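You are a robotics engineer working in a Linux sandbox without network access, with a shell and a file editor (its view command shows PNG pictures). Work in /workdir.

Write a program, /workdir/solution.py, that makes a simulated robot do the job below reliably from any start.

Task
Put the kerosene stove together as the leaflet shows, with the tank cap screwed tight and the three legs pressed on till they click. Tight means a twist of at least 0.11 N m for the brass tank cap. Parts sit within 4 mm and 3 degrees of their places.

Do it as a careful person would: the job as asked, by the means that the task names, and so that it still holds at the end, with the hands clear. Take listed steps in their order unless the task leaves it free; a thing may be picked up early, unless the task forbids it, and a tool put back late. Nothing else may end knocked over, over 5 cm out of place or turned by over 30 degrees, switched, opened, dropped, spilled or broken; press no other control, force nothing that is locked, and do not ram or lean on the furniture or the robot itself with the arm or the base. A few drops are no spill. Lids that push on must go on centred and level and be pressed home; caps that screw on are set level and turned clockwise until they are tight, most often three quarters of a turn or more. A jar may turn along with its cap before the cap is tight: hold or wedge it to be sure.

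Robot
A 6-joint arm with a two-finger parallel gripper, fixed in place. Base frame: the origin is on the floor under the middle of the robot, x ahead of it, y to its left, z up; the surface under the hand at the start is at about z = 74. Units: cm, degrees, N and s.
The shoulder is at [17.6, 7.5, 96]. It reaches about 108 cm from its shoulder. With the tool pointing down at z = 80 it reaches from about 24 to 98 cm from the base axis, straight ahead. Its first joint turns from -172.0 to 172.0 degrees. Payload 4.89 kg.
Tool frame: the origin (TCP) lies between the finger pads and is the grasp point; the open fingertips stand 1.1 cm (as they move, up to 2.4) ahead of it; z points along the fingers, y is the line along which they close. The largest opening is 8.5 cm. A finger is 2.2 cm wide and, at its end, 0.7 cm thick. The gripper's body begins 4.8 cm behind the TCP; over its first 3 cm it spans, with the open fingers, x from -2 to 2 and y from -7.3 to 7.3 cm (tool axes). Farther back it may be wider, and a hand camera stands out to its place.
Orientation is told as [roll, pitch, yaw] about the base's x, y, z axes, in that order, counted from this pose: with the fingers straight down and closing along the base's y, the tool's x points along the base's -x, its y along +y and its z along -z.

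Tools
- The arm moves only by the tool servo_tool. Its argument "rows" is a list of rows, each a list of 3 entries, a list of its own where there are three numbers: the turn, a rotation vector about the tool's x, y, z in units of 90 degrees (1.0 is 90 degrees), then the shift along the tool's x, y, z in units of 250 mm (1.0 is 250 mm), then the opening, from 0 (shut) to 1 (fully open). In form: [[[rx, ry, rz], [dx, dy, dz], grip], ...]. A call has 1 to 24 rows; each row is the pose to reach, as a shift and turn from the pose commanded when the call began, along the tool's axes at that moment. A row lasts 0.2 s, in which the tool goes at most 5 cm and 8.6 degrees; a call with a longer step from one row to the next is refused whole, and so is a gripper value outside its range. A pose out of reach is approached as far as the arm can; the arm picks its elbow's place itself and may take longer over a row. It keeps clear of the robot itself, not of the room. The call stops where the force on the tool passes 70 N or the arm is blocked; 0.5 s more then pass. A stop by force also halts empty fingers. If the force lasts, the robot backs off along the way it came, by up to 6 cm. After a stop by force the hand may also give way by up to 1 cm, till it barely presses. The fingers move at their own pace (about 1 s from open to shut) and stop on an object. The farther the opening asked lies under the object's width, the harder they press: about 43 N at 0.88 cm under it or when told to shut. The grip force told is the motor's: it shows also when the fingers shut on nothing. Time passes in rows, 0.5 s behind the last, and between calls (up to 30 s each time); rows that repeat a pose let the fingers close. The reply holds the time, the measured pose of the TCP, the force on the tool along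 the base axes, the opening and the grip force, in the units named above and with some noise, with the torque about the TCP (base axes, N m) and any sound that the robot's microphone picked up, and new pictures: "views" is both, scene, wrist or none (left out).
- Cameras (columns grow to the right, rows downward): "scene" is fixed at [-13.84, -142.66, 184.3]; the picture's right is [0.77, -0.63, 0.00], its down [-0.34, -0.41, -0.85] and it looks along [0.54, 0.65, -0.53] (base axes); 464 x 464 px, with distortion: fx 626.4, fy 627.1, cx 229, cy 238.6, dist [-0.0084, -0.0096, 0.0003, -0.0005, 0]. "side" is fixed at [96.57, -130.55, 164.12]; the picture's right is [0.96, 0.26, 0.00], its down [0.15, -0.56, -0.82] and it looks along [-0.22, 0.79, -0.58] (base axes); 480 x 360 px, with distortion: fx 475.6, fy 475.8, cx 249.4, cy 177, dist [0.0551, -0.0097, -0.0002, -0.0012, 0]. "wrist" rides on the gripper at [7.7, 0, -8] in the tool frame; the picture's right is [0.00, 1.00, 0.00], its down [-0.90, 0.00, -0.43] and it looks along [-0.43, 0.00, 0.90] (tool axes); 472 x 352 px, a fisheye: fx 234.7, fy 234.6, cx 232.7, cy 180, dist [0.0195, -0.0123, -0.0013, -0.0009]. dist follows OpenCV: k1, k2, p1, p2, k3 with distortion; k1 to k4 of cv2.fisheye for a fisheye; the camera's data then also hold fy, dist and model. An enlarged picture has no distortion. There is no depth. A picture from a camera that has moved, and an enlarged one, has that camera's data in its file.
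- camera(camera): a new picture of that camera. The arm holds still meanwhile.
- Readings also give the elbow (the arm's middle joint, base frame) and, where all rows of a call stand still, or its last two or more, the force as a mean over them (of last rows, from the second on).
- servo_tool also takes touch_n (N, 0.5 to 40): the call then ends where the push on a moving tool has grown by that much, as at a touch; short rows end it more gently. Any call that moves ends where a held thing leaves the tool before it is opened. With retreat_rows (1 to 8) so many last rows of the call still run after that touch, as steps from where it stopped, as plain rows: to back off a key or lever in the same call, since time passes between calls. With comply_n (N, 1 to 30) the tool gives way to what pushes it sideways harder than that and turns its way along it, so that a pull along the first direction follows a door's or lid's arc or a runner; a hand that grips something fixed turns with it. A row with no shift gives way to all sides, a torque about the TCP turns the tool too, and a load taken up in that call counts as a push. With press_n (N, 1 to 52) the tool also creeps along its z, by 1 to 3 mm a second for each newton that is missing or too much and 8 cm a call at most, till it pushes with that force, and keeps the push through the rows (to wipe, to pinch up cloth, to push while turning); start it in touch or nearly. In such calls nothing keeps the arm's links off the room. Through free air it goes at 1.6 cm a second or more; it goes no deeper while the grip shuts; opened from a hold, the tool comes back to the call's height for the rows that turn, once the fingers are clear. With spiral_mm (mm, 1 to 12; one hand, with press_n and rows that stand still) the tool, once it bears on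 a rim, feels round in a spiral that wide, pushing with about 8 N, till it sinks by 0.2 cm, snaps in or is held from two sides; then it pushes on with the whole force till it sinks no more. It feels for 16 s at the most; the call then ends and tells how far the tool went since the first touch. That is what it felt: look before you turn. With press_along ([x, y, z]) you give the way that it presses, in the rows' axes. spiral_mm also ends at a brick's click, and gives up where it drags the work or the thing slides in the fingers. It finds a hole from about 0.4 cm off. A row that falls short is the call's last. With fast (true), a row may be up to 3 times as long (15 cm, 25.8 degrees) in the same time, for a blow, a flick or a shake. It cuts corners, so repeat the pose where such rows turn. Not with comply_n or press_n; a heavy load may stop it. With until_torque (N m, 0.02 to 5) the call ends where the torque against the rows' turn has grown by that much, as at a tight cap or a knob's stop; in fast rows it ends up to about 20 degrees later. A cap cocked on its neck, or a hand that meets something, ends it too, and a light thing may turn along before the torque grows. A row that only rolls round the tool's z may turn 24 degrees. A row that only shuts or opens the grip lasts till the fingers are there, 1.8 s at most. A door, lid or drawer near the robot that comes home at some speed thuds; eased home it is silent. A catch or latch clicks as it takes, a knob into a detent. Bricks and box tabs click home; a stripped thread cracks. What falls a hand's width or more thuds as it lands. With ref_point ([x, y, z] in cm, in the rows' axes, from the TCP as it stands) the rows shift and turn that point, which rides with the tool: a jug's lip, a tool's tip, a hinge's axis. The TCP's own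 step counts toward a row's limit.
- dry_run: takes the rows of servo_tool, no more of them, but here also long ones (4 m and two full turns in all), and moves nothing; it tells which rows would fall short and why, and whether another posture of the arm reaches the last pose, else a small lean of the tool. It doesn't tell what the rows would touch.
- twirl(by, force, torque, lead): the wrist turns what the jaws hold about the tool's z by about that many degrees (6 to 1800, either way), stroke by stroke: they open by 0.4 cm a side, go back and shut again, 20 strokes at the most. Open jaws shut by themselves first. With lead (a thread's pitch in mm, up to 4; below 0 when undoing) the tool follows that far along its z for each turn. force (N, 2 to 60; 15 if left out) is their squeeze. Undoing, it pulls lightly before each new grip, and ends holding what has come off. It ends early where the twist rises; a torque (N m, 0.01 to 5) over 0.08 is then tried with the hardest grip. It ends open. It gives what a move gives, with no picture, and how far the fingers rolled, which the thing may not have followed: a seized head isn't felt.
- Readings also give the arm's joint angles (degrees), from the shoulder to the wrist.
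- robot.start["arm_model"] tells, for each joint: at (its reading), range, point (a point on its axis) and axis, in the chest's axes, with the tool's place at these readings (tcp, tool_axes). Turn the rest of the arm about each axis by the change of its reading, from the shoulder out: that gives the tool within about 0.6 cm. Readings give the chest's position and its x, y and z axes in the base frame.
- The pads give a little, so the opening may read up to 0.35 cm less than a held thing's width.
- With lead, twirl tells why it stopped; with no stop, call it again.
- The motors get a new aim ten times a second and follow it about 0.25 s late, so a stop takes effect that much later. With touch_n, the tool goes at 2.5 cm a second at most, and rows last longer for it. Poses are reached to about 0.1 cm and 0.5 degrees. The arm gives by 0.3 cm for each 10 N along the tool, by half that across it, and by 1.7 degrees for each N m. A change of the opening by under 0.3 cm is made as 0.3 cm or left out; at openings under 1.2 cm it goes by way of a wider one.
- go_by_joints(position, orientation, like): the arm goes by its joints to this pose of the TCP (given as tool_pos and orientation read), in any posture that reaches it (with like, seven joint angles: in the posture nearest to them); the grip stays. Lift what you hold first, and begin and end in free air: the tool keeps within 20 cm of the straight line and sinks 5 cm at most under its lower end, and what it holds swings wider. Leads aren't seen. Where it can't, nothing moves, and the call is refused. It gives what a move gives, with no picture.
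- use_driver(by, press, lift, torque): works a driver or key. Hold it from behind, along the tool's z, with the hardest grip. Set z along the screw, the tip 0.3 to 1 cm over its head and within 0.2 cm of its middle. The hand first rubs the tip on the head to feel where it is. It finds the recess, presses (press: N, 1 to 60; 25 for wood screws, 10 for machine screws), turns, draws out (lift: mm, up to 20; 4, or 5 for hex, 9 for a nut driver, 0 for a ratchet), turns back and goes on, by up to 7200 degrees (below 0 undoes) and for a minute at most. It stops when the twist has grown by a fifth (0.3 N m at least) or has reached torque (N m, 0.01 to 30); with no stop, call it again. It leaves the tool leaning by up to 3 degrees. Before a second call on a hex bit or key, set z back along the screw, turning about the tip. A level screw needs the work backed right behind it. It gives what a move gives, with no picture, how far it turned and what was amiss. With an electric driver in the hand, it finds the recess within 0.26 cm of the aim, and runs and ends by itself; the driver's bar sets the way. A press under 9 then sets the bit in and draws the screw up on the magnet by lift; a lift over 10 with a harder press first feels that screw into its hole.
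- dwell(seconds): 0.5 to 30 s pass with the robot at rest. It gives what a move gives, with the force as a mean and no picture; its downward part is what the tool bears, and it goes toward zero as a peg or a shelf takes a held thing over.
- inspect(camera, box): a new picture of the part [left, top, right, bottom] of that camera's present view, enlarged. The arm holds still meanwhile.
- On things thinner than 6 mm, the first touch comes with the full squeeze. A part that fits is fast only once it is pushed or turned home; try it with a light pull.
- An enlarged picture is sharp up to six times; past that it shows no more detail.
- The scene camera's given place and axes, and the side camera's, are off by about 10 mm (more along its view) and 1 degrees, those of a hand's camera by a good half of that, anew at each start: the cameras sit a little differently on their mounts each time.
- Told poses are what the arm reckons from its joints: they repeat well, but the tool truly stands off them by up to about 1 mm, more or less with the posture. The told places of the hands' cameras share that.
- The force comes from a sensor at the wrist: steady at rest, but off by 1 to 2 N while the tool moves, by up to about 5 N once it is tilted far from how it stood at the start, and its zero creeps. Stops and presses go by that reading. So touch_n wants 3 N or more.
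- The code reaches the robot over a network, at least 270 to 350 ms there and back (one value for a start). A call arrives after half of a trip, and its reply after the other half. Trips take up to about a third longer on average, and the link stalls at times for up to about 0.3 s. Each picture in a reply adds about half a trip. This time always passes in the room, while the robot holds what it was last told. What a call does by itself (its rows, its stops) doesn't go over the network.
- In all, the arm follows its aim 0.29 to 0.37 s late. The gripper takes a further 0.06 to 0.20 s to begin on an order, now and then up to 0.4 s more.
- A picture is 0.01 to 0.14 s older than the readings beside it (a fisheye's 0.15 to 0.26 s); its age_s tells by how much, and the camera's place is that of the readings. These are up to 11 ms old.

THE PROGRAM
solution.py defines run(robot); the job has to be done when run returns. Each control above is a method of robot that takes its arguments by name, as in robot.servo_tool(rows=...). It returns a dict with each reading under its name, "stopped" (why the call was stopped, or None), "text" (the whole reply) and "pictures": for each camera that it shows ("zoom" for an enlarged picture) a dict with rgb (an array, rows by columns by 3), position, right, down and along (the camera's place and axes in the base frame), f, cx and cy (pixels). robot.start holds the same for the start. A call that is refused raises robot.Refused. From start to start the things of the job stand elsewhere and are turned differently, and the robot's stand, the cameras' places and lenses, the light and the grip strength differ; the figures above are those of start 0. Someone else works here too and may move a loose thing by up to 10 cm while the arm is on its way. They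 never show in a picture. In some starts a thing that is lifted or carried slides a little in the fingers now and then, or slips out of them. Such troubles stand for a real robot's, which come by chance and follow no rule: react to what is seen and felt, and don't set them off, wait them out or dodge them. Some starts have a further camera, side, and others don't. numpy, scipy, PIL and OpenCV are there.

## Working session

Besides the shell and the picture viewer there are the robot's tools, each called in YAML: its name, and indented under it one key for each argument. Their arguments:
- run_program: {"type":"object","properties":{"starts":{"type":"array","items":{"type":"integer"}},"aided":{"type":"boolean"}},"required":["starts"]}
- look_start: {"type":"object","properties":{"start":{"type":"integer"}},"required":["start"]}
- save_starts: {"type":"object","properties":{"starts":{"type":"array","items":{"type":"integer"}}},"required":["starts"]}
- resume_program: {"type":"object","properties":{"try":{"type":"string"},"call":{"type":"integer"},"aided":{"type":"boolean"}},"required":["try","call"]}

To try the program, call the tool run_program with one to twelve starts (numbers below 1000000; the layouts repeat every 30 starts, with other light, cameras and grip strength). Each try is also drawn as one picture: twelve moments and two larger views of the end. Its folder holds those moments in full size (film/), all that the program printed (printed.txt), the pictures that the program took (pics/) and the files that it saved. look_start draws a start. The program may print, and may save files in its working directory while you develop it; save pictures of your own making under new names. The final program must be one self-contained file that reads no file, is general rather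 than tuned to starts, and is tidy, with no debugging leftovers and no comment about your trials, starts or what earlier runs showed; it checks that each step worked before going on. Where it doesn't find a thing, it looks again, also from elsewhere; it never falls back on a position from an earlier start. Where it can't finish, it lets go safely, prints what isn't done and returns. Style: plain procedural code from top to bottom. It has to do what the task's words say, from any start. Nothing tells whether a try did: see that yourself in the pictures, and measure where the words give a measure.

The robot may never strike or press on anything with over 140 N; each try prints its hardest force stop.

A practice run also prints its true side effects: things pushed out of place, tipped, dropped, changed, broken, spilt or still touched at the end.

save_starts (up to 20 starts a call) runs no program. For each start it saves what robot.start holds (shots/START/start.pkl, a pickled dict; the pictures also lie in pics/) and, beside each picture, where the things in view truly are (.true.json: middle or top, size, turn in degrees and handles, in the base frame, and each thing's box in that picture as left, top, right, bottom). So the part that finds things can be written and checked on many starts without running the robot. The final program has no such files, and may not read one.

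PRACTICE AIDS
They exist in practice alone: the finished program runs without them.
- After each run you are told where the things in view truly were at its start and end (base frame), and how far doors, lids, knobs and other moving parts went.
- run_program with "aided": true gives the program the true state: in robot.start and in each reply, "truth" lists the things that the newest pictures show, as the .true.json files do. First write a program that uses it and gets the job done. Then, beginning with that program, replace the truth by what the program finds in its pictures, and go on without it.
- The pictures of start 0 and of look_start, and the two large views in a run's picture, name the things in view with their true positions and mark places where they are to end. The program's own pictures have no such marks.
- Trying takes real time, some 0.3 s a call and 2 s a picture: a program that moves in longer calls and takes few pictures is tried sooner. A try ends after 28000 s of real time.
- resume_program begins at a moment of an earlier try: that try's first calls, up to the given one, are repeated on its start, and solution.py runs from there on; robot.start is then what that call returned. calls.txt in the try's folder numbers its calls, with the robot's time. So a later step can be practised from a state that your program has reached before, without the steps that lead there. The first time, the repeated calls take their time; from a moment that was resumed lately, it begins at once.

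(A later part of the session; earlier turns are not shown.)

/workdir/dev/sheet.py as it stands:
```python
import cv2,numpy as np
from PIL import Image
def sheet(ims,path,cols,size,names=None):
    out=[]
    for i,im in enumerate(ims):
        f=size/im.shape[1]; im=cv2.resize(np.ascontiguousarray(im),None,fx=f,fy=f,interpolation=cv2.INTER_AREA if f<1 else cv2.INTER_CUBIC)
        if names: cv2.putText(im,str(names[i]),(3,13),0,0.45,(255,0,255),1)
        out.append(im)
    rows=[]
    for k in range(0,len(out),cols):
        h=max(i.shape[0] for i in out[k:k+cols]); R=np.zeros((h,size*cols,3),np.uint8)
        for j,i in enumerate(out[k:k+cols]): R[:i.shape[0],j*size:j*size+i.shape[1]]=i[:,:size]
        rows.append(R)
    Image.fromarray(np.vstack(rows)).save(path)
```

```bash
cd /workdir; sed -n 330,760p dev/core.py
```

```text
# ---------------------------------------------------------------- fitting models to pictures

def outline(thing, view, mask):
    """The visible edge points of a thing, and their tangents."""
    eye = (eye_of(view) - thing.pos) @ thing.axes
    points, tangents, face, other_face = thing.model.edges
    on_contour = (face * (eye - points)).sum(1) * (other_face * (eye - points)).sum(1) < 0
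    points, tangents = [points[on_contour]], [tangents[on_contour]]
    for _, outer, low, high, x, y in thing.model.tubes:
        dx, dy = eye[:2] - (x, y)
        if np.hypot(dx, dy) > 1.05 * outer and high - low > 0.9:
            heights = np.arange(low + 0.2, high - 0.1, 0.3)[:, None]
            for side in (1, -1):
                angle = np.arctan2(dy, dx) + side * np.arccos(outer / np.hypot(dx, dy))
                points.append([x + outer * np.cos(angle), y + outer * np.sin(angle), 0] + heights * UP)
                tangents.append(np.ones_like(heights) * UP)
    points, tangents = thing.pos + np.vstack(points) @ thing.axes.T, np.vstack(tangents) @ thing.axes.T
    seen = in_sight(points, view, mask, others(thing.name)) & ~hidden(points, eye_of(view), thing, -0.03)
    return points[seen], tangents[seen]


def evidence(things, view):
    """Looks across the things' outlines for edges in the picture.

    For each outline point: its place, the pixels it moves across the outline per cm of shift, and for each of OFFSETS
    the strength and the exact offset of the edge that lies there.
    """
    mask = clear_mask(view)
    points, tangents = (np.vstack(part) for part in zip(*(outline(thing, view, mask) for thing in things)))
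    if not len(points):
        return points, points, np.zeros((0, len(OFFSETS))), np.zeros((0, len(OFFSETS)))
    pixels = project(view, points)
    along = project(view, points + 0.01 * tangents) - pixels
    along /= np.linalg.norm(along, axis=1, keepdims=True) + 1e-12
    across = along[:, ::-1] * [1, -1]
    pull = np.stack([100 * ((project(view, points + 0.01 * unit) - pixels) * across).sum(1) for unit in np.eye(3)], 1)
    line = pixels[:, None] + OFFSETS[:, None] * across[:, None]
    a, b, c, d = (sample(view.image, line + 0.72 * (i * across + j * along)[:, None]) for i in (1, -1) for j in (1, -1))
    step, drift = np.linalg.norm(a + b - c - d, axis=2) / 2, np.linalg.norm(a - b + c - d, axis=2) / 2
    contrast = step / ((a + b + c + d).mean(2) / 4 + 40)
    before, after = np.roll(step, 1, 1), np.roll(step, -1, 1)
    peak = (step > before) & (step >= after) & (sample(mask, line) > 0) & (np.abs(OFFSETS) < OFFSETS[-1])
    strength = peak * contrast ** 2 / (contrast ** 2 + 0.12 ** 2) * (step ** 2 / (step ** 2 + drift ** 2 + 1e-6)) ** 3
    where = OFFSETS + peak * 0.25 * (before - after) / np.minimum(before + after - 2 * step, -1e-6)
    return points, pull, strength, where


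def blurred(table, width):
    bell = np.exp(-0.5 * (OFFSETS[np.abs(OFFSETS) < 3 * width] / width) ** 2)
    return ndimage.correlate1d(table, bell, axis=1, mode='constant')


def support(things, views):
    """The share of the things' visible outline that lies on edges in the pictures."""
    strength = np.vstack([evidence(things, view)[2] for view in views])
    return float(np.minimum(strength @ np.exp(-0.5 * OFFSETS ** 2), 1).sum() / (len(strength) + 5))


def fit(things, views, spread, pivot=None, frame=np.eye(3), mount_spread=(0,) * 6):
    """Moves the things as one body till their outlines lie on the pictures' edges, and returns their support.

    spread tells how far off they may be: three shifts and three turns about pivot, in the axes of frame.
    mount_spread tells the same for the camera on its mount. Many guesses are refined at once and the best is kept.
    """
    spread = np.r_[spread, mount_spread].astype(float)
    poses, mount = [(thing.pos, thing.axes) for thing in things], state.mount
    pivot = things[0].pos if pivot is None else pivot
    best = np.zeros(12)
    for count, scatter, widths in ((100, 1, (3, 3, 2, 2, 1.4, 1.4, 1, 1)), (20, 0.2, (2, 1.4, 1.4, 1, 1, 0.8, 0.8)),
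                                   (1, 0, (0.8,) * 4)):
        rows = []
        for view in views:
            points, pull, strength, where = evidence(things, view)
            slopes = np.c_[pull @ frame, np.radians(np.cross(points - pivot, pull)) @ frame,
                           -pull @ view.axes, -np.radians(np.cross(points - eye_of(view), pull)) @ view.axes]
            rows.append((slopes * spread, strength, where))
        slopes, strength, where = (np.vstack(part) for part in zip(*rows))
        if len(slopes) < 12:
            return 0.0
        guesses = best + scatter * np.random.default_rng(0).normal(size=(count, 12)) * (spread > 0)
        guesses[0] = best
        each = np.arange(len(slopes))
        products = (slopes[:, :, None] * slopes[:, None]).reshape(-1, 144)
        for width in widths:
            moved = (guesses - best) @ slopes.T
            cells = np.clip(np.round(2 * (moved - OFFSETS[0])).astype(int), 0, len(OFFSETS) - 1)
            near = blurred(strength, width)[each, cells] * (np.abs(moved) < OFFSETS[-1])
            wanted = blurred(strength * where, width)[each, cells] / (near + 1e-9) + slopes @ best
            weights = near / (near + 0.3) / width ** 2
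            merits = np.minimum(near, 1).sum(1) - (guesses ** 2).sum(1)
            normal = (weights @ products).reshape(-1, 12, 12) + np.eye(12)
            guesses = np.linalg.solve(normal, ((weights * wanted) @ slopes)[..., None])[..., 0]
        best = guesses[np.argmax(merits)]
        change = best * spread
        for thing, (thing.pos, thing.axes) in zip(things, poses):
            shift_things([thing], frame @ change[:3], rot(frame @ change[3:6]), pivot)
        state.mount = mount + change[6:]
    return support(things, views)


def scan_yaw(things, views, period):
    """Turns the things about the first one's upright to the angle that suits the pictures best."""
    count = int(max(9, period / 2.5))
    merits = []
    for _ in range(count):
        merits.append(support(things, views))
        shift_things(things, 0, spin(period / count), things[0].pos)
    shift_things(things, 0, spin(period / count * np.argmax(merits) - period), things[0].pos)


def colour_share(points, views, colour, covers):
    """How much of the colour the points show where nothing covers them, as a share of what is usual."""
    hits = np.concatenate([
        sample(tint(view, colour), project(view, points))[in_sight(points, view, clear_mask(view), covers)]
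        for view in views])
    return (hits.sum() + 0.5) / (len(hits) * COLOURS[colour][2] + 1)


def has_its_colour(thing, views):
    if not thing.model.skin:
        return True
    points = thing.pos + np.vstack([circle(*ring)[0] for ring in thing.model.skin]) @ thing.axes.T
    return colour_share(points, views, thing.model.colour, others(thing.name)) > 0.55


# ---------------------------------------------------------------- searching pictures

def likely_places(name, form, views, middle, reach):
    """Up to four places, within reach of middle and at its height, where the pictures show this colour and rims."""
    cell = 0.35
    halo = [(3.1, 0.8)] if form.colour == 'speck' else [(max(form.skin + form.rims)[0] + 2, form.skin[0][1])]
    half = int((halo[0][0] + 1) / cell) + 2
    xs, ys = (cell * np.arange(-int(r / cell) - half, int(r / cell) + half + 1) for r in reach)
    grid = np.dstack(np.broadcast_arrays(xs[:, None], ys, 0)) + middle
    dx, dy = cell * np.mgrid[-half:half + 1, -half:half + 1]
    twice = 2 * np.arctan2(dy, dx)
    sums, totals = np.zeros((2, 3, *grid.shape[:2]))
    for view in views:
        mask = clear_mask(view)
        for other in others(name):
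            if other.model.tubes.size and other.pos[2] + other.model.height > middle[2]:
                cover(mask, view, corners_of(other))
        nearness = 1 / (1 + (np.linalg.norm(grid - eye_of(view), axis=2).astype(np.float32) / 48) ** 6)
        planes = {z: project(view, grid + z * UP) for z in {z for _, z in form.skin + form.rims}}
        for index, rings in enumerate((form.skin, halo, form.rims)):
            for radius, z in rings:
                weights = sample(mask, planes[z]) * nearness
                ring = np.exp(-0.5 * ((np.hypot(dx, dy) - radius) / 0.25) ** 2)
                ring /= ring.sum()
                totals[index] += cv2.filter2D(weights, -1, ring)
                if rings is form.rims:
                    gx, gy = np.gradient(np.log(sample(view.image, planes[z]) + 40), axis=(0, 1))
                    weights /= (gx * gx + gy * gy).sum(2) + 0.01
                    sums[index] += cv2.filter2D(weights * (gx * gx - gy * gy).sum(2), -1, ring * np.cos(twice))
                    sums[index] += cv2.filter2D(weights * (2 * gx * gy).sum(2), -1, ring * np.sin(twice))
                else:
                    sums[index] += cv2.filter2D(weights * sample(tint(view, form.colour), planes[z]), -1, ring)
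    inside, outside, edged = (sums / (totals + [[[0.3]], [[0.05]], [[0.3]]]))[:, half:-half, half:-half]
    merit = np.maximum(inside - 0.7 * outside, 0) * (np.maximum(edged, 0) if form.rims else 1)
    peaks = np.argwhere((merit == ndimage.maximum_filter(merit, 11)) & (merit > 0.01))
    return [grid[tuple(peak + half)] for peak in sorted(peaks, key=lambda peak: -merit[tuple(peak)])[:4]]


def best_views(point, views, count):
    probes = point + np.array([(0, 0, 0), (5, 0, 0), (-5, 0, 0), (0, 5, 0), (0, -5, 0), (0, 0, 6)])
    merits = [sample(clear_mask(view), project(view, probes)).mean() ** 2 / length(point - eye_of(view))
              for view in views]
    return [views[index] for index in np.argsort(merits)[::-1][:count]]


def on_free_table(thing, views):
    """Whether bare table top lies round the thing."""
    if any(other.name == 'tank' and length((other.pos - thing.pos)[:2]) < 12 for other in others(thing.name)):
        return False
    surround = circle(thing.model.radius + 3, TABLE, *thing.pos[:2])[0]
    return colour_share(surround, views, 'table', [thing, *others(thing.name)]) > 0.6


def with_its_legs(thing):
    """The thing and, if it is the board, the legs that are still on its pegs."""
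    pegs = state.pegged.items() if thing.name == 'board' else ()
    return [thing] + [new_thing(name, thing.pos + thing.axes @ peg) for name, peg in pegs]


def search(name, views, middle=TABLE_MIDDLE, reach=TABLE_REACH, height_spread=0.0):
    """The best match for a thing that stands on the table, or None."""
    found = []
    for place in likely_places(name, MODELS[name], views, np.r_[middle[:2], TABLE], reach):
        thing, near = new_thing(name, place), best_views(place, views, 2)
        if not (has_its_colour(thing, near) and on_free_table(thing, near)):
            continue
        if thing.model.period:
            if thing.model.tubes.size:
                fit([thing], near, [0.3, 0.3, height_spread, 0, 0, 0])
            scan_yaw([thing], near[:1], thing.model.period)
        if name in state.things and (state.things[name].axes.T @ thing.axes)[0, 0] < 0 and name == 'board':
            thing.axes = thing.axes @ spin(180)
        thing.support = fit(with_its_legs(thing), near, [0.4, 0.4, height_spread, 0, 0, 3])
        if thing.support > 0.33 and has_its_colour(thing, near):
            found.append(thing)
        if thing.support > 0.55:
            break
    return max(found, key=lambda thing: thing.support, default=None)


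# ---------------------------------------------------------------- moving the arm

def tool_axes(yaw, lean=(0, 0, 0)):
    return rot(lean) @ spin(yaw) @ FINGERS_DOWN


def yaw_and_lean(pos, axes):
    """The tool's yaw, counted through the middle of the wrist's range at pos, followed by its lean."""
    lean, middle = lean_of(-axes[:, 2]), bearing(pos) - 12
    return np.r_[middle + wrap(yaw_of(rot(-lean) @ axes @ FINGERS_DOWN) - middle), lean]


def stretch(pos, axes):
    """The distance that the upper arm and the forearm have to span for this pose."""
    wrist = pos - 24.2 * axes[:, 2] - SHOULDER
    sideways = heading(np.degrees(np.arctan2(wrist[1], wrist[0]) - np.arcsin(13.4 / max(length(wrist[:2]), 14))) + 90)
    link = np.cross(sideways, axes[:, 2])
    return length(wrist - 13.4 * sideways + 10 * link / length(link))


def hand_balls(opening):
    """Balls (x, y, z in the tool frame, radius) that cover the fingers, the gripper, the camera and the wrist."""
    gap = opening / 2
    finger = ((gap + 0.2, 1.6, 0.9), (gap + 0.4, 0, 1.1), (gap + 1.5, -3, 1.8), (gap / 2 + 3.8, -6, 2))
    return np.array([(0, side * y, z, radius) for y, z, radius in finger for side in (1, -1)]
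                    + [(0, 0, -8, 4), (0, 0, -13, 4.5), (0, 0, -18, 4.5), (8.7, 0, -9.5, 2.6), (-5.5, 0, -12, 3)])


def note(reply):
    """Takes in the readings of a reply. A held thing follows the hand."""
    state.reply = reply
    state.pos = np.array(reply['tool_pos'], float)
    state.axes = Rotation.from_euler('xyz', reply['orientation'], degrees=True).as_matrix() @ FINGERS_DOWN
    state.clicked |= any(sound in str(reply.get('heard')) for sound in ('snap', 'click'))
    if state.held:
        offset, turn = state.in_hand
        state.held.pos, state.held.axes = state.pos + state.axes @ offset, state.axes @ turn
    return reply


def aim_at_present_pose():
    state.aim, state.aim_axes = state.pos, state.axes


def check_hold():
    thing = state.held
    if thing and ('left the tool' in str(state.reply['stopped']) or state.reply['opening'] < 0.4 * thing.handling.width):
        state.held = None
        raise Retry(f'the {thing.name} left the fingers')


def follow(stations, step=4.5, turn=7.5, wait=0, **options):
    """Moves the tool through stations (place, yaw and lean); returns why it stopped on the way, or None."""
    stations = np.vstack([np.r_[state.aim, yaw_and_lean(state.aim, state.aim_axes)], stations])
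    changes = np.diff(stations, axis=0)
    distances = np.linalg.norm(changes[:, :3], axis=1)
    swings = np.abs(changes[:, 3]) + np.linalg.norm(changes[:, 4:], axis=1)
    times = np.r_[0, np.cumsum(np.maximum(distances / step, swings / turn) + 1e-6)]
    ticks = np.r_[np.linspace(0, 1, int(np.ceil(times[-1])) + 1)[1:], [1] * wait] * times[-1]
    path = [(row[:3], tool_axes(row[3], row[4:])) for row in np.transpose([np.interp(ticks, times, c) for c in stations.T])]
    per_call = int(min(22, 170 // turn))
    for index in range(0, len(path), per_call):
        poses, frame = path[index:index + per_call], state.aim_axes.T
        rows = [[list(rotvec(frame @ a) / 90), list(frame @ (p - state.aim) / 25), state.opening / FULL_OPENING]
                for p, a in poses]
        stopped = note(state.robot.servo_tool(rows=rows, **options))['stopped']
        state.aim, state.aim_axes = poses[-1]
        if stopped or 'press_n' in options:
            state.aim = state.aim + (state.pos - state.aim) @ state.axes[:, 2] * state.axes[:, 2]
        astray = length(state.pos - state.aim) > 0.3 or length(rotvec(state.axes.T @ state.aim_axes)) > 1.5
        if astray or 'spiral_mm' in options:
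            aim_at_present_pose()
        check_hold()
        if stopped:
            return stopped
    if distances.sum() > 8:
        state.aim = state.aim + 0.3 * (state.pos - state.aim)
        state.aim_axes = state.aim_axes @ rot(0.3 * rotvec(state.aim_axes.T @ state.axes))
    return None


def move(pos=None, axes=None, opening=None, **options):
    """Moves the tool in a straight line; what is not given stays as it is."""
    pos = state.aim if pos is None else pos
    state.opening = state.opening if opening is None else opening
    return follow(np.r_[pos, yaw_and_lean(pos, state.aim_axes if axes is None else axes)], **options)


def set_opening(opening):
    move(opening=opening, wait=1)


def safe_height():
    """A height of the TCP at which the fingers, and what they hold, pass over everything."""
    name = state.held.name if state.held else None
    top = max([TABLE + 16] + [corners_of(thing)[:, 2].max() for thing in others(name)])
    hang = state.pos[2] - corners_of(state.held)[:, 2].min() if state.held else 0
    return top + 2.5 + max(hang, 2.5)


def travel(pos, axes, opening=None):
    """Goes to a pose, but no lower than the safe height, over the top of everything."""
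    height, step = safe_height(), 2.5 if state.held else 4.5
    stopped = None
    if state.aim[2] < height - 0.3:
        back = -state.aim_axes[:, 2]
        way = back if back[2] > 0.5 and stretch(np.r_[state.aim[:2], height], state.aim_axes) > LONGEST_STRETCH else UP
        stopped = move(state.aim + way * (height - state.aim[2]) / way[2], step=step)
    if stopped or move(np.r_[pos[:2], max(pos[2], height)], axes, opening, step=step):
        move(state.aim + 4 * UP, step=1.5)
        raise Retry('the arm was stopped on its way')


def look():
    return make_view(state.robot.camera(camera='wrist')['pictures']['wrist'])


def look_closer(view, point, radius):
    middle, size = project(view, point), view.image.shape[1::-1]
    half = radius * view.focal[0] / length(point - eye_of(view))
    box = [int(edge) for edge in np.r_[np.maximum(middle - half, 0), np.minimum(middle + half, size)]]
    return make_view(state.robot.inspect(camera='wrist', box=box)['pictures']['zoom'])


def look_at(point, turn=0, distance=32, pitch=0):
    """A picture of a point from above, with the hand turned by so much from its natural yaw."""
    yaw = bearing(point) + turn
    for outward in range(0, 65, 5):
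        axes = tool_axes(yaw, pitch * heading(yaw + 90) - outward * heading(bearing(point) + 90))
        sight = axes @ [-0.26, 0, 0.966]
        pos = point - axes @ [7.7, 0, -8] - distance * sight
        pos = pos + sight * max(safe_height() - pos[2], 0) / min(sight[2], -0.5)
        if stretch(pos, axes) < LONGEST_STRETCH - 1:
            break
    travel(pos, axes, None if state.held else FULL_OPENING)
    return look()


# ---------------------------------------------------------------- finding the things

def survey(turn=0):
    views = []
    for x, y in ((48, -36), (72, -38), (76, 0), (72, 36), (48, 34), (48, 0)):
        travel(np.array([x, y, TABLE + 38]), tool_axes(bearing((x, y)) / 2 + turn), FULL_OPENING)
        views.append(look())
    return views


def find_tank_and_calibrate(far_views):
    """Finds the tank, and from pictures of it how the camera really sits on the wrist. Tells whether that worked."""
    state.mount = np.zeros(6)
    matches = [(tank, view) for view in far_views if (tank := search('tank', [view], height_spread=1.0))]
    if not matches:
        return False
    tank, first = max(matches, key=lambda match: match[0].support)
    state.mount[:3] = (TABLE - tank.pos[2]) * UP @ first.axes
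    tank.pos[2] = TABLE
    views, spread, mount_spread = [first], [0.6, 0.6, 0, 0, 0, 2], [0.5, 0.5, 0.6, 0.6, 0.6, 0.6]
    for turn, distance, pitch in ((0, 34, 0), (70, 25, 10), (0, 22, -8), (-70, 25, 10), (-130, 30, 20)):
        views.append(look_at(tank.pos + 9 * UP, turn, distance, pitch))
        fit([tank], views, spread, mount_spread=mount_spread)
    scan_yaw([tank], views[2:4], 360)
    views = views[1:] + best_views(tank.pos, far_views, 4)
    fit([tank], views, spread, mount_spread=mount_spread)
    if fit([tank], views, spread, mount_spread=mount_spread) < 0.4:
        return False
    state.things['tank'] = tank
    return True


def remember(thing):
    state.things.update({part.name: part for part in with_its_legs(thing)})


def find_everything():
    names = ['top ring', 'jacket', 'board', 'pan support', 'narrow sleeve', 'wide sleeve', 'cap', 'spreader']
    for turn in (0, 70, -70):
        views = survey(turn)
        if 'tank' in state.things or find_tank_and_calibrate(views):
            for name in names:
                if name not in state.things and (thing := search(name, views)):
                    remember(thing)
        missing = [name for name in ['tank', *names] if name not in state.things]
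        if not missing:
            state.homes = [state.things[name].pos for name in names]
            return
    raise Unfinished('not found: ' + ', '.join(missing))


def confirm(thing, view, spread):
    """Measures a thing where it is thought to be. If it is not there, its pose stays and False is returned."""
    pose = thing.pos, thing.axes
    found = fit([thing], [view], spread)
    if found > 0.5 or found > 0.3 and has_its_colour(thing, [view]):
        return True
    thing.pos, thing.axes = pose
    return False


def locate(name):
    """Finds a loose part afresh: where it was, then round about and from other sides, then all over the table."""
    if name in state.pegged:
        locate('board')
        return state.things[name]
    thing = state.things[name]
    for turn in (0, 70, -70):
        view = look_at(np.r_[thing.pos[:2], TABLE + 2], turn)
        if thing.pos[2] > TABLE + 3 and confirm(thing, view, [0.5, 0.5, 0.5, 4, 4, 2]):
            return thing
        found = thing.model.skin and search(name, [view], thing.pos, (14, 14))
        if found:
            remember(found)
            return found
    for turn in (0, 70):
        found = thing.model.skin and search(name, survey(turn))
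        if found:
            remember(found)
            return found
    raise Unfinished(f'the {name} is not to be found')


def follow_stove(view, spread=(0.15, 0.15, 0, 0, 0, 0.6)):
    """Measures the stove again in this picture. If it is not there any more, looks for it and returns False."""
    parts = stove()
```

```bash
cd /workdir; sed -n 760,1210p dev/core.py
```

```text
    parts = stove()
    if fit(parts, [view], spread) > 0.25:
        return True
    top = max((part for part in parts if part.model.radius > 3), key=lambda part: part.pos[2] + part.model.height)
    for turn in (0, 70, -70):
        view = look_at(top.pos, turn, 36)
        known, state.things = state.things, {}
        places = likely_places(top.name, top.model, [view], top.pos, (15, 15))
        state.things = known
        for place in places[:1]:
            shift_things(parts, place - top.pos)
            fit(parts, [view], [0.4, 0.4, 0, 0, 0, 0])
            scan_yaw(parts, [view], 360)
            if fit(parts, [view], [0.3, 0.3, 0, 0, 0, 2]) > 0.35:
                return False
    raise Unfinished('the stove is not to be found')


# ---------------------------------------------------------------- picking up

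def clearance(pos, axes, opening, name):
    """The least distance from the hand, on its last way in, to the things other than the named one."""
    balls = hand_balls(opening)
    centres = np.vstack([pos + (balls[:, :3] - back * UP) @ axes.T for back in (0, 3, 6)])
    radii = np.tile(balls[:, 3], 3)
    least = (centres[:, 2] - TABLE - radii)[radii > 1.5].min()
    for other in others(name):
        local, bulk = ((centres - other.pos) @ other.axes)[:, None], other.model.bulk
        beside = np.maximum(np.linalg.norm(local[..., :2] - bulk[:, 4:], axis=2) - bulk[:, 1], 0)
        above = np.maximum(np.maximum(local[..., 2] - bulk[:, 3], bulk[:, 2] - local[..., 2]), 0)
        least = min(least, (np.hypot(beside, above).min(1) - radii).min())
    return least


def pose_cost(pos, axes, opening, name):
    """Low for poses that are well within reach, upright and clear of other things."""
    angles = yaw_and_lean(pos, axes)
    twist, lean = abs(angles[0] - bearing(pos) + 12), length(angles[1:])
    if twist > 150 or lean > 62:
        return 1e4
    overreach = max(0, stretch(pos, axes) - LONGEST_STRETCH, stretch(pos + 4 * UP, axes) - LONGEST_STRETCH)
    room = clearance(pos, axes, opening, name)
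    return 0.3 * twist + 3 * lean + 100 * overreach - 40 * min(room, 3) - 300 * min(room, 0)


def grasps(thing):
    """Ways to take a thing: (TCP and tool axes in its frame, opening on the way in, extra cost)."""
    grip = thing.handling
    opening = grip.release if thing.pos[2] > TABLE + 3 else grip.approach
    ahead = fingertip(grip.width)
    angles = {'pan support': range(45, 360, 90), 'top ring': range(5, 360, 10)}.get(thing.kind, range(0, 360, 15))
    for angle in angles:
        for side in (1, -1) if grip.wall else (1,):
            yaw = angle + 90 * side * bool(grip.wall)
            shows_two_holes = wrap(angle, 120) == 5 * side
            extra = 25 * (thing.kind == 'top ring' and not shows_two_holes)
            for lean in (0, 10, -10, 20, -20, 30, -30, 45, -45):
                axes = tool_axes(yaw, lean * heading(yaw + 90))
                pinch = grip.wall * heading(angle) + (grip.tip + 0.6 + 0.7 * abs(np.sin(np.radians(lean)))) * UP
                yield pinch - (ahead - 0.6) * axes[:, 2], axes, opening, extra + 80 * bool(lean)
    if thing.kind in ('wide sleeve', 'jacket'):
        # A far sleeve is pinched by its near wall with the hand leaning outward, and swings into line with the fingers.
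        outward = bearing(thing.pos) - yaw_of(thing.axes)
        rim = thing.model.height * UP - grip.wall * heading(outward)
        for lean in range(4, 62, 2):
            for side in (1, -1):
                axes = tool_axes(outward + 90 * side, -lean * heading(outward + 90))
                depth = thing.model.height - grip.tip + 0.6 * np.sin(np.radians(lean))
                yield rim - (ahead - depth) * axes[:, 2], axes, opening + 4 * np.tan(np.radians(lean)), 0


def choose_grasp(thing):
    options = list(grasps(thing))
    costs = [pose_cost(thing.pos + thing.axes @ pos, thing.axes @ axes, opening, thing.name) + extra
             for pos, axes, opening, extra in options]
    if min(costs) > 700:
        raise Unfinished(f'the {thing.name} cannot be reached')
    return options[np.argmin(costs)][:3]


def measure_held(views, spread):
    """Measures how the held thing sits in the fingers."""
    thing = state.held
    if thing.kind == 'leg':
        spread = np.multiply(spread, [1, 0.4, 1, 0.2, 0.4, 0])
    found = fit([thing], views, spread, state.pos + 1.5 * state.axes[:, 2], state.axes)
    state.in_hand = state.axes.T @ (thing.pos - state.pos), state.axes.T @ thing.axes
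    return found


def follow_held(view):
    """Measures the held thing again, allowing for a slide in the fingers."""
    check_hold()
    thing, before = state.held, state.in_hand
    for spread in ([0.15, 0.1, 0.5, 1.5, 1.5, 1], [0.4, 0.2, 1, 5, 8, 3]):
        if measure_held([view], spread) > 0.3:
            return
        state.in_hand = before
        note(state.reply)
    put_on_table()
    raise Retry(f'the {thing.name} has shifted too far in the fingers')


def pick_up(name):
    thing = locate(name)
    offset, turn, opening = choose_grasp(thing)
    axes = thing.axes @ turn
    back = -axes[:, 2]
    pos = thing.pos + thing.axes @ offset
    travel(pos + back * max(5, (safe_height() - pos[2]) / back[2]), axes, opening)
    for distance in (5, 0):
        bumped = move(pos + distance * back, axes, step=1.5 if distance else 0.5, touch_n=5)
        if (bumped and length(state.pos - pos) > 0.6) or not confirm(thing, look(), [0.25, 0.25, 0, 0, 0, 1.5]):
            move(state.aim + 5 * back, step=1.5)
            raise Retry(f'the {name} is no longer where it was seen')
        if distance:
            pos = thing.pos + thing.axes @ offset
            axes = thing.axes @ turn if thing.kind in ('top ring', 'pan support') else axes
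    set_opening(0)
    if abs(state.reply['opening'] - thing.handling.width) > min(0.5, 0.6 * thing.handling.width):
        set_opening(opening)
        move(state.aim + 5 * back, step=1.5)
        raise Retry(f'the fingers did not close on the {name}')
    # The pads bring the part square to themselves, and its wall or its middle between them.
    closing, pinch = state.axes[:, 1], state.pos + 1.5 * state.axes[:, 2]
    shift_things([thing], 0, rot(lean_of(thing.axes[:, 2] - thing.axes[:, 2] @ closing * closing, thing.axes[:, 2])), pinch)
    beside = (thing.pos - pinch) @ closing
    shift_things([thing], (np.sign(beside) * thing.handling.wall - beside) * closing)
    state.held, state.in_hand = thing, (state.axes.T @ (thing.pos - state.pos), state.axes.T @ thing.axes)
    state.pegged.pop(name, None)
    move(state.aim + 3 * UP, step=0.75)
    follow_held(look())
    return thing


# ---------------------------------------------------------------- putting down

def hand_pose_for(pos, axes):
    """The tool's pose that gives the held thing this pose."""
    offset, turn = state.in_hand
    return pos - axes @ turn.T @ offset, axes @ turn.T


def level_axes(tool_yaw, yaw=None):
    """Axes for the held thing that set it level with the tool near tool_yaw, and at yaw if its turn matters."""
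    axes = tool_axes(tool_yaw) @ state.in_hand[1]
    own = yaw_of(rot(-lean_of(axes[:, 2])) @ axes)
    return spin(own if yaw is None else own + wrap(yaw - own, state.held.model.period))


def table_spots():
    """Places between those where the parts stood, and thus safely on the table."""
    return [(2 * a + b) / 3 for a in state.homes for b in state.homes]


def load_pillars(axes):
    """Cylinders (x, y, radius, bottom), counted from the TCP, that cover the hand and the held thing."""
    offset, turn = state.in_hand
    balls = hand_balls(state.reply['opening'])
    middles = balls[:, :3] @ axes.T
    held = pillars(Record(model=state.held.model, pos=axes @ offset, axes=axes @ turn))
    return np.vstack([np.c_[middles[:, :2], balls[:, 3], middles[:, 2] - balls[:, 3]], held[:, :4]])


def carry(pos, axes):
    """Takes the held thing towards a pose of the hand, low over free table, so that it can't fall far or on anything."""
    shares = np.linspace(0, 1, 41)
    first, last = yaw_and_lean(state.aim, state.aim_axes), yaw_and_lean(pos, axes)
    angles = first + shares[:, None] * (last - first)
    all_axes = [tool_axes(row[0], row[1:]) for row in angles]
    load = np.array([load_pillars(some) for some in all_axes])[:, :, None]
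    fixed = np.vstack([pillars(other) for other in others(state.held.name)])

    def route(via):
        corners = np.array([state.aim, via, pos])[:, :2]
        marks = np.r_[0, np.cumsum(np.linalg.norm(np.diff(corners, axis=0), axis=1) + 1e-6)]
        way = np.transpose([np.interp(shares * marks[-1], marks, column) for column in corners.T])
        gaps = np.linalg.norm(way[:, None, None] + load[..., :2] - fixed[:, :2], axis=3) - load[..., 2] - fixed[:, 2]
        heights = (np.where(gaps < 3, fixed[:, 4], TABLE) - load[..., 3]).max((1, 2)) + 2.5
        heights[[0, -1]] = np.maximum(heights[[0, -1]], (state.aim[2], pos[2]))
        heights = ndimage.maximum_filter1d(heights, 3)
        heights = (heights - 2 * marks[-1] * np.abs(shares[:, None] - shares)).max(1)
        fall = heights + load[:, -1, 0, 3] - TABLE + 20 * (gaps[:, -len(state.held.model.bulk):] < 0).any((1, 2))
        stations = np.c_[way, heights, angles]
        overreach = max(stretch(stations[i, :3], all_axes[i]) for i in range(2, 41, 5)) - LONGEST_STRETCH
        return (fall.mean() + 5) * marks[-1] + 500 * max(overreach, 0), stations

    _, stations = min(map(route, [pos, *table_spots()]), key=lambda option: option[0])
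    if follow(stations, step=2.5):
        move(state.aim + 4 * UP, step=1.5)
        raise Retry('the arm was stopped on its way')


def bring(pos, axes):
    """Brings the held thing exactly to a pose close by."""
    for attempt in range(3):
        turn = axes @ state.held.axes.T if attempt == 0 else np.eye(3)
        shift = pos - (state.pos + turn @ (state.held.pos - state.pos))
        if attempt and length(shift[:2]) < 0.04:
            return
        if move(state.aim + shift, turn @ state.aim_axes, step=0.5, turn=2, touch_n=6):
            return


def lower_till_touch(height):
    """Lowers the held thing till it bears on something, its foot at most a little under this height."""
    if state.held.pos[2] > height + 2.5 and move(state.aim - (state.held.pos[2] - height - 2) * UP, step=1.5, touch_n=4):
        return
    move(state.aim - (state.held.pos[2] - height + 0.7) * UP, step=0.2, touch_n=3.5)


def let_go():
    thing, state.held = state.held, None
    move(state.aim + 0.12 * UP)
    set_opening(thing.handling.release)
    move(state.aim - 7 * state.aim_axes[:, 2], step=2.5)


def put_on_table():
    """Stands the held thing on a free spot of the table, within easy reach."""
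    thing = state.held
    spots = [spot for spot in table_spots() if 36 < length((spot - SHOULDER)[:2]) < 76]
    taken = np.vstack([corners_of(other)[:, :2] for other in others(thing.name)])

    def room(spot):
        return min(np.linalg.norm(taken - spot[:2], axis=1).min(), length((spot - state.things['tank'].pos)[:2]) - 13)

    spot = max(spots, key=lambda spot: min(room(spot) - thing.model.radius, 9) - 0.03 * length(spot - thing.pos))
    axes = min((spin(yaw) for yaw in range(0, 360, 15)),
               key=lambda axes: pose_cost(*hand_pose_for(spot, axes), thing.handling.release, thing.name))
    carry(*hand_pose_for(spot, axes))
    lower_till_touch(TABLE)
    let_go()
    thing.pos, thing.axes = np.r_[thing.pos[:2], TABLE], axes


# ---------------------------------------------------------------- fitting the parts

def seat_of(thing):
    """Where a part belongs: its foot, its yaw (None if that is free) and a yaw of the tool that suits the place."""
    tank = state.things['tank']
    yaw, tool_yaw, place = yaw_of(tank.axes), 0, (0, 0)
    if thing.name == 'cap':
        place = NECK
    if thing.name in LEGS:
        place, tool_yaw = STUDS[LEGS.index(thing.name)], yaw + (50, -60, 60)[LEGS.index(thing.name)]
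    pos = tank.pos + tank.axes @ np.r_[place, thing.handling.seat]
    carrier = state.things.get({'spreader': 'narrow sleeve', 'pan support': 'top ring'}.get(thing.name))
    if carrier:
        pos[:2] += 0.7 * (carrier.pos - pos)[:2]
    return pos, yaw if thing.name in ('top ring', 'pan support') else None, tool_yaw


def goal_of(thing, height, twist=0.0):
    pos, yaw, tool_yaw = seat_of(thing)
    return pos + height * UP, level_axes(tool_yaw, yaw) @ spin(twist)


def line_up(thing):
    """Measures the held part and the stove in one picture. False if the stove had to be looked for."""
    view = look()
    follow_held(view)
    if not follow_stove(view, [0.15, 0.15, 0, 0, 0, 0 if thing.name in ORDER[-2:] else 0.6]):
        return False
    if thing.kind in ('cap', 'leg') and thing.pos[2] < seat_of(thing)[0][2] + thing.handling.lead + 1:
        views = [view, look_closer(view, thing.pos - UP, 4.5)]
        measure_held(views, [0.08, 0.08, 0.15, 0.7, 0.7, 0])
        fit(stove(), views[1:], [0.06, 0.06, 0, 0, 0, 0])
    return True


def gap_over_seat(thing):
    follow_held(look())
    return thing.pos[2] - seat_of(thing)[0][2]


def set_on_seat(thing):
    """Carries the held part to the stove and lowers it onto its seat."""
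    lead, small = thing.handling.lead, thing.kind in ('cap', 'leg')
    # The finger inside the top ring's collar meets the jacket just before the ring is down on its pins.
    allowed = 0.8 if thing.name == 'top ring' else 0.4
    for _ in range(3):
        carry(*hand_pose_for(*goal_of(thing, lead)))
        if line_up(thing):
            break
    for twist in (0, 0, 1.2, -1.2):
        pos, axes = goal_of(thing, lead)
        if abs(thing.pos[2] - pos[2]) > 1 or twist:
            bring(np.r_[pos[:2], max(thing.pos[2], pos[2])], axes)
            move(state.aim + (pos[2] - thing.pos[2]) * UP, step=1.5, touch_n=4)
            if not line_up(thing):
                break
        bring(*goal_of(thing, 2.0, twist))
        lower_till_touch(seat_of(thing)[0][2])
        gap = gap_over_seat(thing)
        if small and allowed < gap < 2:
            move(wait=3, press_n=6, spiral_mm=3)
            gap = gap_over_seat(thing)
        if gap < allowed:
            return
        move(state.aim + lead * UP, step=1)
    raise Retry(f'the {thing.name} does not go down onto its seat')


def screw_tight():
    """Turns the cap clockwise till the twist is well over what counts as tight."""
    first = yaw_and_lean(state.aim, state.aim_axes)[0]
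    early = move(axes=spin(-120 - first) @ state.aim_axes, turn=15, press_n=4, until_torque=0.17)
    rolled = first - yaw_and_lean(state.pos, state.axes)[0]
    cap, state.held = state.held, None
    stopped = early
    for _ in range(4):
        if stopped:
            break
        reply = note(state.robot.twirl(by=400, force=30, torque=0.17, lead=2))
        rolled, stopped = rolled + abs(reply['fingers rolled']), reply['stopped']
    tight = 'torque' in str(stopped) and rolled > 270
    if not tight:
        note(state.robot.twirl(by=-min(rolled + 30, 1200), force=30, lead=-2))
    aim_at_present_pose()
    set_opening(cap.handling.release)
    move(state.aim + 7 * UP, step=2.5)
    # The tank may have turned a little about the cap, which stayed under the hand.
    neck = np.r_[state.pos[:2], seat_of(cap)[0][2]]
    shift_things(stove(), neck - seat_of(cap)[0])
    fit(stove(), [look()], [0.15, 0.15, 0, 0, 0, 4], neck)
    cap.pos, cap.axes = seat_of(cap)[0] - 0.45 * tight * UP, np.eye(3)
    if not tight:
        raise Retry('the cap did not run down its thread')


def press_till_click():
    for force in (12, 22, 32, 42, 50):
        if not state.clicked:
            move(wait=4, press_n=force)
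    if not state.clicked:
        move(state.aim + 4 * UP, step=0.5)
        raise Retry(f'the {state.held.name} did not click')


def is_in_place(thing, views):
    """Measures a part that was let go on the stove, and tells whether it sits where it belongs."""
    seat, yaw, _ = seat_of(thing)
    seat[2] -= {'cap': 0.45, 'leg': 0.1}.get(thing.kind, 0)
    level = np.r_[thing.pos[:2], seat[2]], spin(yaw_of(thing.axes))
    thing.pos, thing.axes = level
    loose = fit([thing], views, [0.4, 0.4, 0.6, 3, 3, 1.5])
    loose_pose = thing.pos, thing.axes
    thing.pos, thing.axes = level
    seated = fit([thing], views, [0.15, 0.15, 0, 0, 0, 1])
    if seated < 0.3 or loose > seated + 0.12:
        thing.pos, thing.axes = loose_pose
    if max(seated, loose) < 0.3:
        return False
    turned = 0 if yaw is None else abs(wrap(yaw_of(thing.axes) - yaw, thing.model.period))
    tank = state.things['tank']
    aside = length((thing.pos - (seat if thing.kind in ('cap', 'leg') else tank.pos))[:2])
    if aside > 0.38 or abs(thing.pos[2] - seat[2]) > 0.38 or tilt_of(thing) > 3 or turned > 2.8:
        return False
    if thing.kind in ('cap', 'leg'):
        thing.pos, thing.axes = seat, tank.axes
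    return True


def views_of_stove():
    """Two pictures of the stove from above; its pose is measured afresh in them."""
    top = max(part.pos[2] + part.model.height for part in stove())
    views = []
    for turn in (0, 60):
        point = np.r_[state.things['tank'].pos[:2], top - 2]
        view = look_at(point, turn, 26, 15)
        views = views + [view] if follow_stove(view) else [look()]
    rigid = [part for part in stove() if part.kind in ('tank', 'cap', 'leg')]
    if not state.things['top ring'].fitted:
        fit(rigid, views, [0.1, 0.1, 0, 0, 0, 0.5])
    return views


def fit_part(name):
    """One try at a part: picks it up, seats it, fastens it and checks it."""
    thing = state.held or pick_up(name)
    if thing.kind != 'leg' and length(lean_of(-state.in_hand[1][:, 2])) > 8:
        put_on_table()
        thing = pick_up(name)
    state.clicked = False
    set_on_seat(thing)
    if name == 'cap':
        screw_tight()
    else:
        if name in LEGS:
            press_till_click()
        let_go()
    view = look()
    if not (follow_stove(view) and is_in_place(thing, [view])) and not is_in_place(thing, views_of_stove()):
        raise Retry(f'the {name} does not sit in its place')
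    thing.fitted = True


def check_stove():
    """The names of the fitted parts that are no longer seen in their places."""
    views = views_of_stove()
    closed = state.things['top ring'].fitted
    shown = ['spreader'] + (['top ring', 'pan support'] if closed else ['wide sleeve', 'jacket', *LEGS])
    return [name for name in shown if not is_in_place(state.things[name], views)]


def assemble():
    find_everything()
    for name in ORDER:
        if name == 'top ring' and (astray := check_stove()):
            print('Not seen in place:', ', '.join(astray))
        for _ in range(7):
            try:
                fit_part(name)
                break
            except Retry as trouble:
                print(f'Again: {trouble}.')
                if not state.held:
                    move(state.aim + 3 * UP, step=1.5)
        else:
            raise Unfinished(f'the {name} could not be fitted')
        state.done.append(name)
        print(f'Fitted the {name}.')
    if astray := check_stove():
        raise Unfinished('not in place at the end: ' + ', '.join(astray))


def withdraw():
    """Puts down whatever is still held and takes the hand clear."""
    if state.held:
        put_on_table()
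    travel(state.aim, state.aim_axes, FULL_OPENING)


def run(robot):
    vars(state).update(robot=robot, things={}, pegged=dict(zip(LEGS, PEGS)), homes=[], done=[], held=None,
                       in_hand=None, clicked=False, mount=np.zeros(6), opening=FULL_OPENING)
    note(robot.start)
    aim_at_present_pose()
    try:
        assemble()
        print('The stove is put together.')
    except (Unfinished, Retry, robot.Refused) as trouble:
        print(f'Stopped: {trouble}. Not done:', ', '.join(name for name in ORDER if name not in state.done) or 'see above')
    try:
        withdraw()
    except (Retry, robot.Refused) as trouble:
        print(f'The hand could not be taken clear: {trouble}.')
```

```bash
cd /workdir; cat dev/wrap.py; cat dev/drop1.py; cat dev/sh.py; cat dev/tsurvey.py
```

```text
# ======== DEV WRAPPER
import pickle, time, traceback, sys
np.set_printoptions(suppress=True, legacy='1.25', precision=2)
LOG = []; TXT = []
NAME={'stove tank':'tank','brass tank cap':'cap','narrow flame sleeve':'narrow sleeve','flame spreader':'spreader','wide flame sleeve':'wide sleeve','heat jacket':'jacket','peg board':'board','stove leg':'leg','stove top ring':'top ring','pan support':'pan support'}
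def say(*a): TXT.append(f"{state.reply['time']:6.1f} " + ' '.join(map(str, a)))
_print = print
def print(*a): say('##', *a); _print(f"{state.reply['time']:.0f}", *a) if not str(a[0]).startswith('Fitted') else None
_make_view = make_view
def make_view(p):
    v = _make_view(p); v.n = len(LOG)
    LOG.append(dict(cam=p, pos=state.pos, axes=state.axes, opening=state.reply['opening'], truth=getattr(state, 'truth', None), time=state.reply['time'], mount=state.mount.copy(), held=state.held and state.held.name,
        tag=' '.join(f.name for f in traceback.extract_stack()[-4:-2]), things={n: (t.pos.copy(), t.axes.copy(), t.fitted) for n, t in state.things.items()}))
    return v
def terr(t):
    c = [u for u in getattr(state, 'truth', []) if NAME.get(u['name']) == t.kind]
    if not c: return ''
    u = min(c, key=lambda u: length(t.pos[:2] - u['centre'][:2])); h = {'tank': 10.2, 'cap': 1.5, 'spreader': 2.2, 'leg': 14.4, 'board': 2.8, 'pan support': 3.2}.get(t.kind, t.model.height)
    return f"err {t.pos + t.axes[:, 2] * h / 2 - u['centre']} true tilt {u['tilt']}"
_fit = fit
def fit(things, views, spread, *a, **k):
    p = things[0].pos; s = _fit(things, views, spread, *a, **k); t = things[0]
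    say(f"  fit {sys._getframe(1).f_code.co_name} {t.name}+{len(things)-1} v{[v.n for v in views]} s={s:.2f} pos={t.pos} d={t.pos-p} tilt={tilt_of(t):.1f} yaw={yaw_of(t.axes):.1f}", terr(t), state.mount if 'mount_spread' in k else '')
    return s
_move = follow
def follow(*a, **k):
    try: return _move(*a, **k)
    finally:
        r = state.reply
        if sys._getframe(1).f_code.co_name == 'carry': say('  carry', *[np.round(x, 0) for x in a[0][::5, :3]])
        if r['stopped'] or r.get('heard') or 'press_n' in k or k.get('wait'): say(f"  move {sys._getframe(2).f_code.co_name} p={r['tool_pos']} o={r['orientation']} F={r['contact_force']} w={r['opening']} {r.get('heard') or ''} {str(r['stopped'])[:60]}")
def traced(name):
    f = globals()[name]
    def g(*a, **k):
        r = f(*a, **k); say(name, [x if isinstance(x, str) else getattr(x, 'name', '') for x in a], '->', getattr(r, 'name', r) if name != 'choose_grasp' else (r[0], yaw_and_lean(a[0].pos, a[0].axes @ r[1]), r[2])); return r
    globals()[name] = g
for _n in ('search', 'gap_over_seat', 'is_in_place', 'choose_grasp', 'put_on_table', 'screw_tight'): traced(_n)
_run = run
def run(robot):
    t0 = time.process_time()
    class Spy:
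        start = robot.start; Refused = robot.Refused
        def __getattr__(self, n):
            def f(**k):
                r = getattr(robot, n)(**k)
                if r.get('truth'): state.truth = r['truth']
                if n == 'twirl': say('  twirl', k, r['text'][:400].replace('\n', ' | '))
                return r
            return f
    try: _run(Spy())
    finally:
        _print('cpu', round(time.process_time() - t0), 'pics', len(LOG))
        pickle.dump(LOG, open('log.pkl', 'wb')); open('trace.txt', 'w').write('\n'.join(TXT))

# ======== DROP EXPERIMENT
def truth_of(thing):
    c = [u for u in state.truth if NAME.get(u['name']) == thing.kind and all(length(np.array(u['centre']) - o.pos - 7.2 * UP) > 1 for o in others(thing.name) if o.kind == 'leg')]
    return c and min(c, key=lambda u: length(thing.pos[:2] - u['centre'][:2]))
def assemble():
    find_everything()
    rng = np.random.default_rng(int(abs(state.mount).sum() * 1e5))
    k = STAGES.get(tuple(np.round(robot_start[:2], 0)), rng.integers(1, 10))
    k = int(rng.choice([1, 2, 3, 4, 5, 6, 8, 8, 9]))
    for name in ORDER[1:k]:
        for _ in range(3):
            try: fit_part(name); break
            except Retry as e: print('retry', e)
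    tank = state.things['tank']
    for i, name in enumerate([ORDER[k], 'cap'] + [n for n in ORDER[k + 1:] if n != 'leg 3']):
      try:
        for _ in range(3):
            try: thing = pick_up(name); break
            except Retry as e: print('retry', e)
        else: continue
        over = i == 0 or (name in ('cap', 'leg 2') and rng.random() < 0.4)
        if over:
            pos, axes = hand_pose_for(*goal_of(thing, thing.handling.lead))
            d = (thing.pos - seat_of(thing)[0]) * [1, 1, 0]; d /= length(d)
            if name == 'cap' or name in LEGS: d = (seat_of(thing)[0] - tank.pos) * [1, 1, 0] / 10.6
            off = rng.uniform(0.5, 3) if thing.kind in ('cap', 'leg') else rng.uniform(2, 11)
            carry(pos + d * (off + 3), axes)
            top = max(p.pos[2] + p.model.height for p in stove())
            if thing.kind not in ('cap', 'leg'): move(state.aim + max(0, top + 2.5 - thing.pos[2]) * UP)
            goal, lean = state.aim - 6 * d, state.aim_axes
            if thing.kind in ('cap', 'leg'): goal = state.aim - (3 + off) * d
        else:
            spots = [s for s in table_spots() if 40 < length((s - SHOULDER)[:2]) < 70]
            taken = np.vstack([corners_of(o)[:, :2] for o in others(name)])
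            spot = max(spots, key=lambda s: min(np.linalg.norm(taken - s[:2], axis=1).min(), length((s - tank.pos)[:2]) - 13, 16) + 4 * rng.random())
            tilt = rng.choice([0, 35, 55]) if name not in LEGS else 0
            carry(np.r_[spot[:2], state.pos[2] + rng.uniform(3, 12) + 0.1 * tilt + (10 if name == 'top ring' and tilt else 0)], tool_axes(bearing(spot)))
            move(axes=tool_axes(bearing(spot), -tilt * heading(bearing(spot) + 90)))
            goal = state.aim + 4 * heading(rng.uniform(0, 360))
        where = thing.pos.copy(); state.held = None
        move(goal, opening=min(8.5, state.reply['opening'] + 1.0), step=1.2)
        move(state.aim + 4 * UP, opening=min(8.5, state.reply['opening'] + 2.0))
        thing.pos = np.r_[where[:2], TABLE]
        first = len(LOG)
        for turn in (0, 70, -70): look_at(np.r_[where[:2], TABLE + 5], turn, 34)
        u = truth_of(thing)
        if u:
            for turn in (0, 70):
                v = look_at(np.array(u['centre']), turn, 26); look_closer(v, np.array(u['centre']), thing.model.radius + thing.model.height / 2 + 1)
            thing.pos, thing.axes = np.r_[u['centre'][:2], u['foot_top_z'][1] - thing.model.height], np.eye(3)
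            if thing.kind == 'leg': del state.things[name]
        LOG[first]['drop'] = (name, where, u)
        _print('DROP', name, 'over' if over else 'table', first, 'from', where - tank.pos, '->', u and (np.array(u['centre']) - tank.pos, u['tilt'], 'rolled', round(length((u['centre'] - where)[:2]))))
      except (Retry, Unfinished) as e:
        print('skip', name, e); state.held = None
STAGES = {}; robot_start = np.zeros(3)
import pickle,sys
sys.path.insert(0,'/workdir/dev')
from sheet import sheet
ims=[];names=[]
for r in sys.argv[1].split(','):
    L=pickle.load(open(f'/workdir/runs/{r}/log.pkl','rb'))
    for i in eval(sys.argv[2]): ims.append(L[i]['cam']['rgb']); names.append(f"{r[-2:]} {i} {L[i]['tag']}")
print([(i,l['tag']) for i,l in enumerate(L)] if len(sys.argv)>5 else '')
sheet(ims,'/workdir/dev/t.png',int(sys.argv[3]),int(sys.argv[4]),names)
import sys,glob,pickle,numpy as np
exec(open('/workdir/dev/core.py').read()); np.set_printoptions(suppress=True,precision=2,legacy='1.25')
NAME={'stove tank':'tank','brass tank cap':'cap','narrow flame sleeve':'narrow sleeve','flame spreader':'spreader','wide flame sleeve':'wide sleeve','heat jacket':'jacket','peg board':'board','stove leg':'leg','stove top ring':'top ring','pan support':'pan support'}
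def load(l):
    state.pos,state.axes,state.reply=l['pos'],l['axes'],{'opening':l['opening']}
    return make_view(l['cam'])
if __name__=='__main__':
  _fit=fit; ALL=[]
  def fit(things,views,spread,*a,**k):
    s=_fit(things,views,spread,*a,**k)
    if spread[5]==3: ALL.append((things[0].name,round(s,2),things[0].pos[:2].round(0)))
    return s
  _cs=colour_share; SH={}
  def colour_share(p,v,c,n):
    r=_cs(p,v,c,n)
    if c=='table': SH.setdefault(n[0].name,[]).append(round(float(r),2))
    return r
  for r in sys.argv[1:]:
    L=pickle.load(open(r+'/log.pkl','rb')); l=L[11]
    vars(state).update(things={},pegged=dict(zip(LEGS,PEGS)),mount=l['mount'],held=None)
    p,a,_=l['things']['tank']; state.things['tank']=new_thing('tank',p,a)
    views=[load(x) for x in L[:6]]; truth={NAME.get(t['name']):t for x in L[:6] for t in (x['truth'] or [])}
    out=[]; ALL.clear(); SH.clear()
    for name in ['top ring', 'jacket', 'board', 'pan support', 'narrow sleeve', 'wide sleeve', 'cap', 'spreader']:
        t=search(name,views)
        if t: remember(t)
        e=length(t.pos[:2]-truth[name]['centre'][:2]) if t and name in truth else -1
        out.append(f"{name[:4]} {t and round(t.support,2)}"+(f' ERR {e:.1f}' if not 0<=e<0.5 else '')+f" {[a[1] for a in ALL if a[0]==name and (not t or length(a[2]-t.pos[:2])>2)] or ''}")
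    print(r[-11:],' '.join(out)); print('      ',{k[:4]:v for k,v in SH.items() if min(v)<0.85})
```

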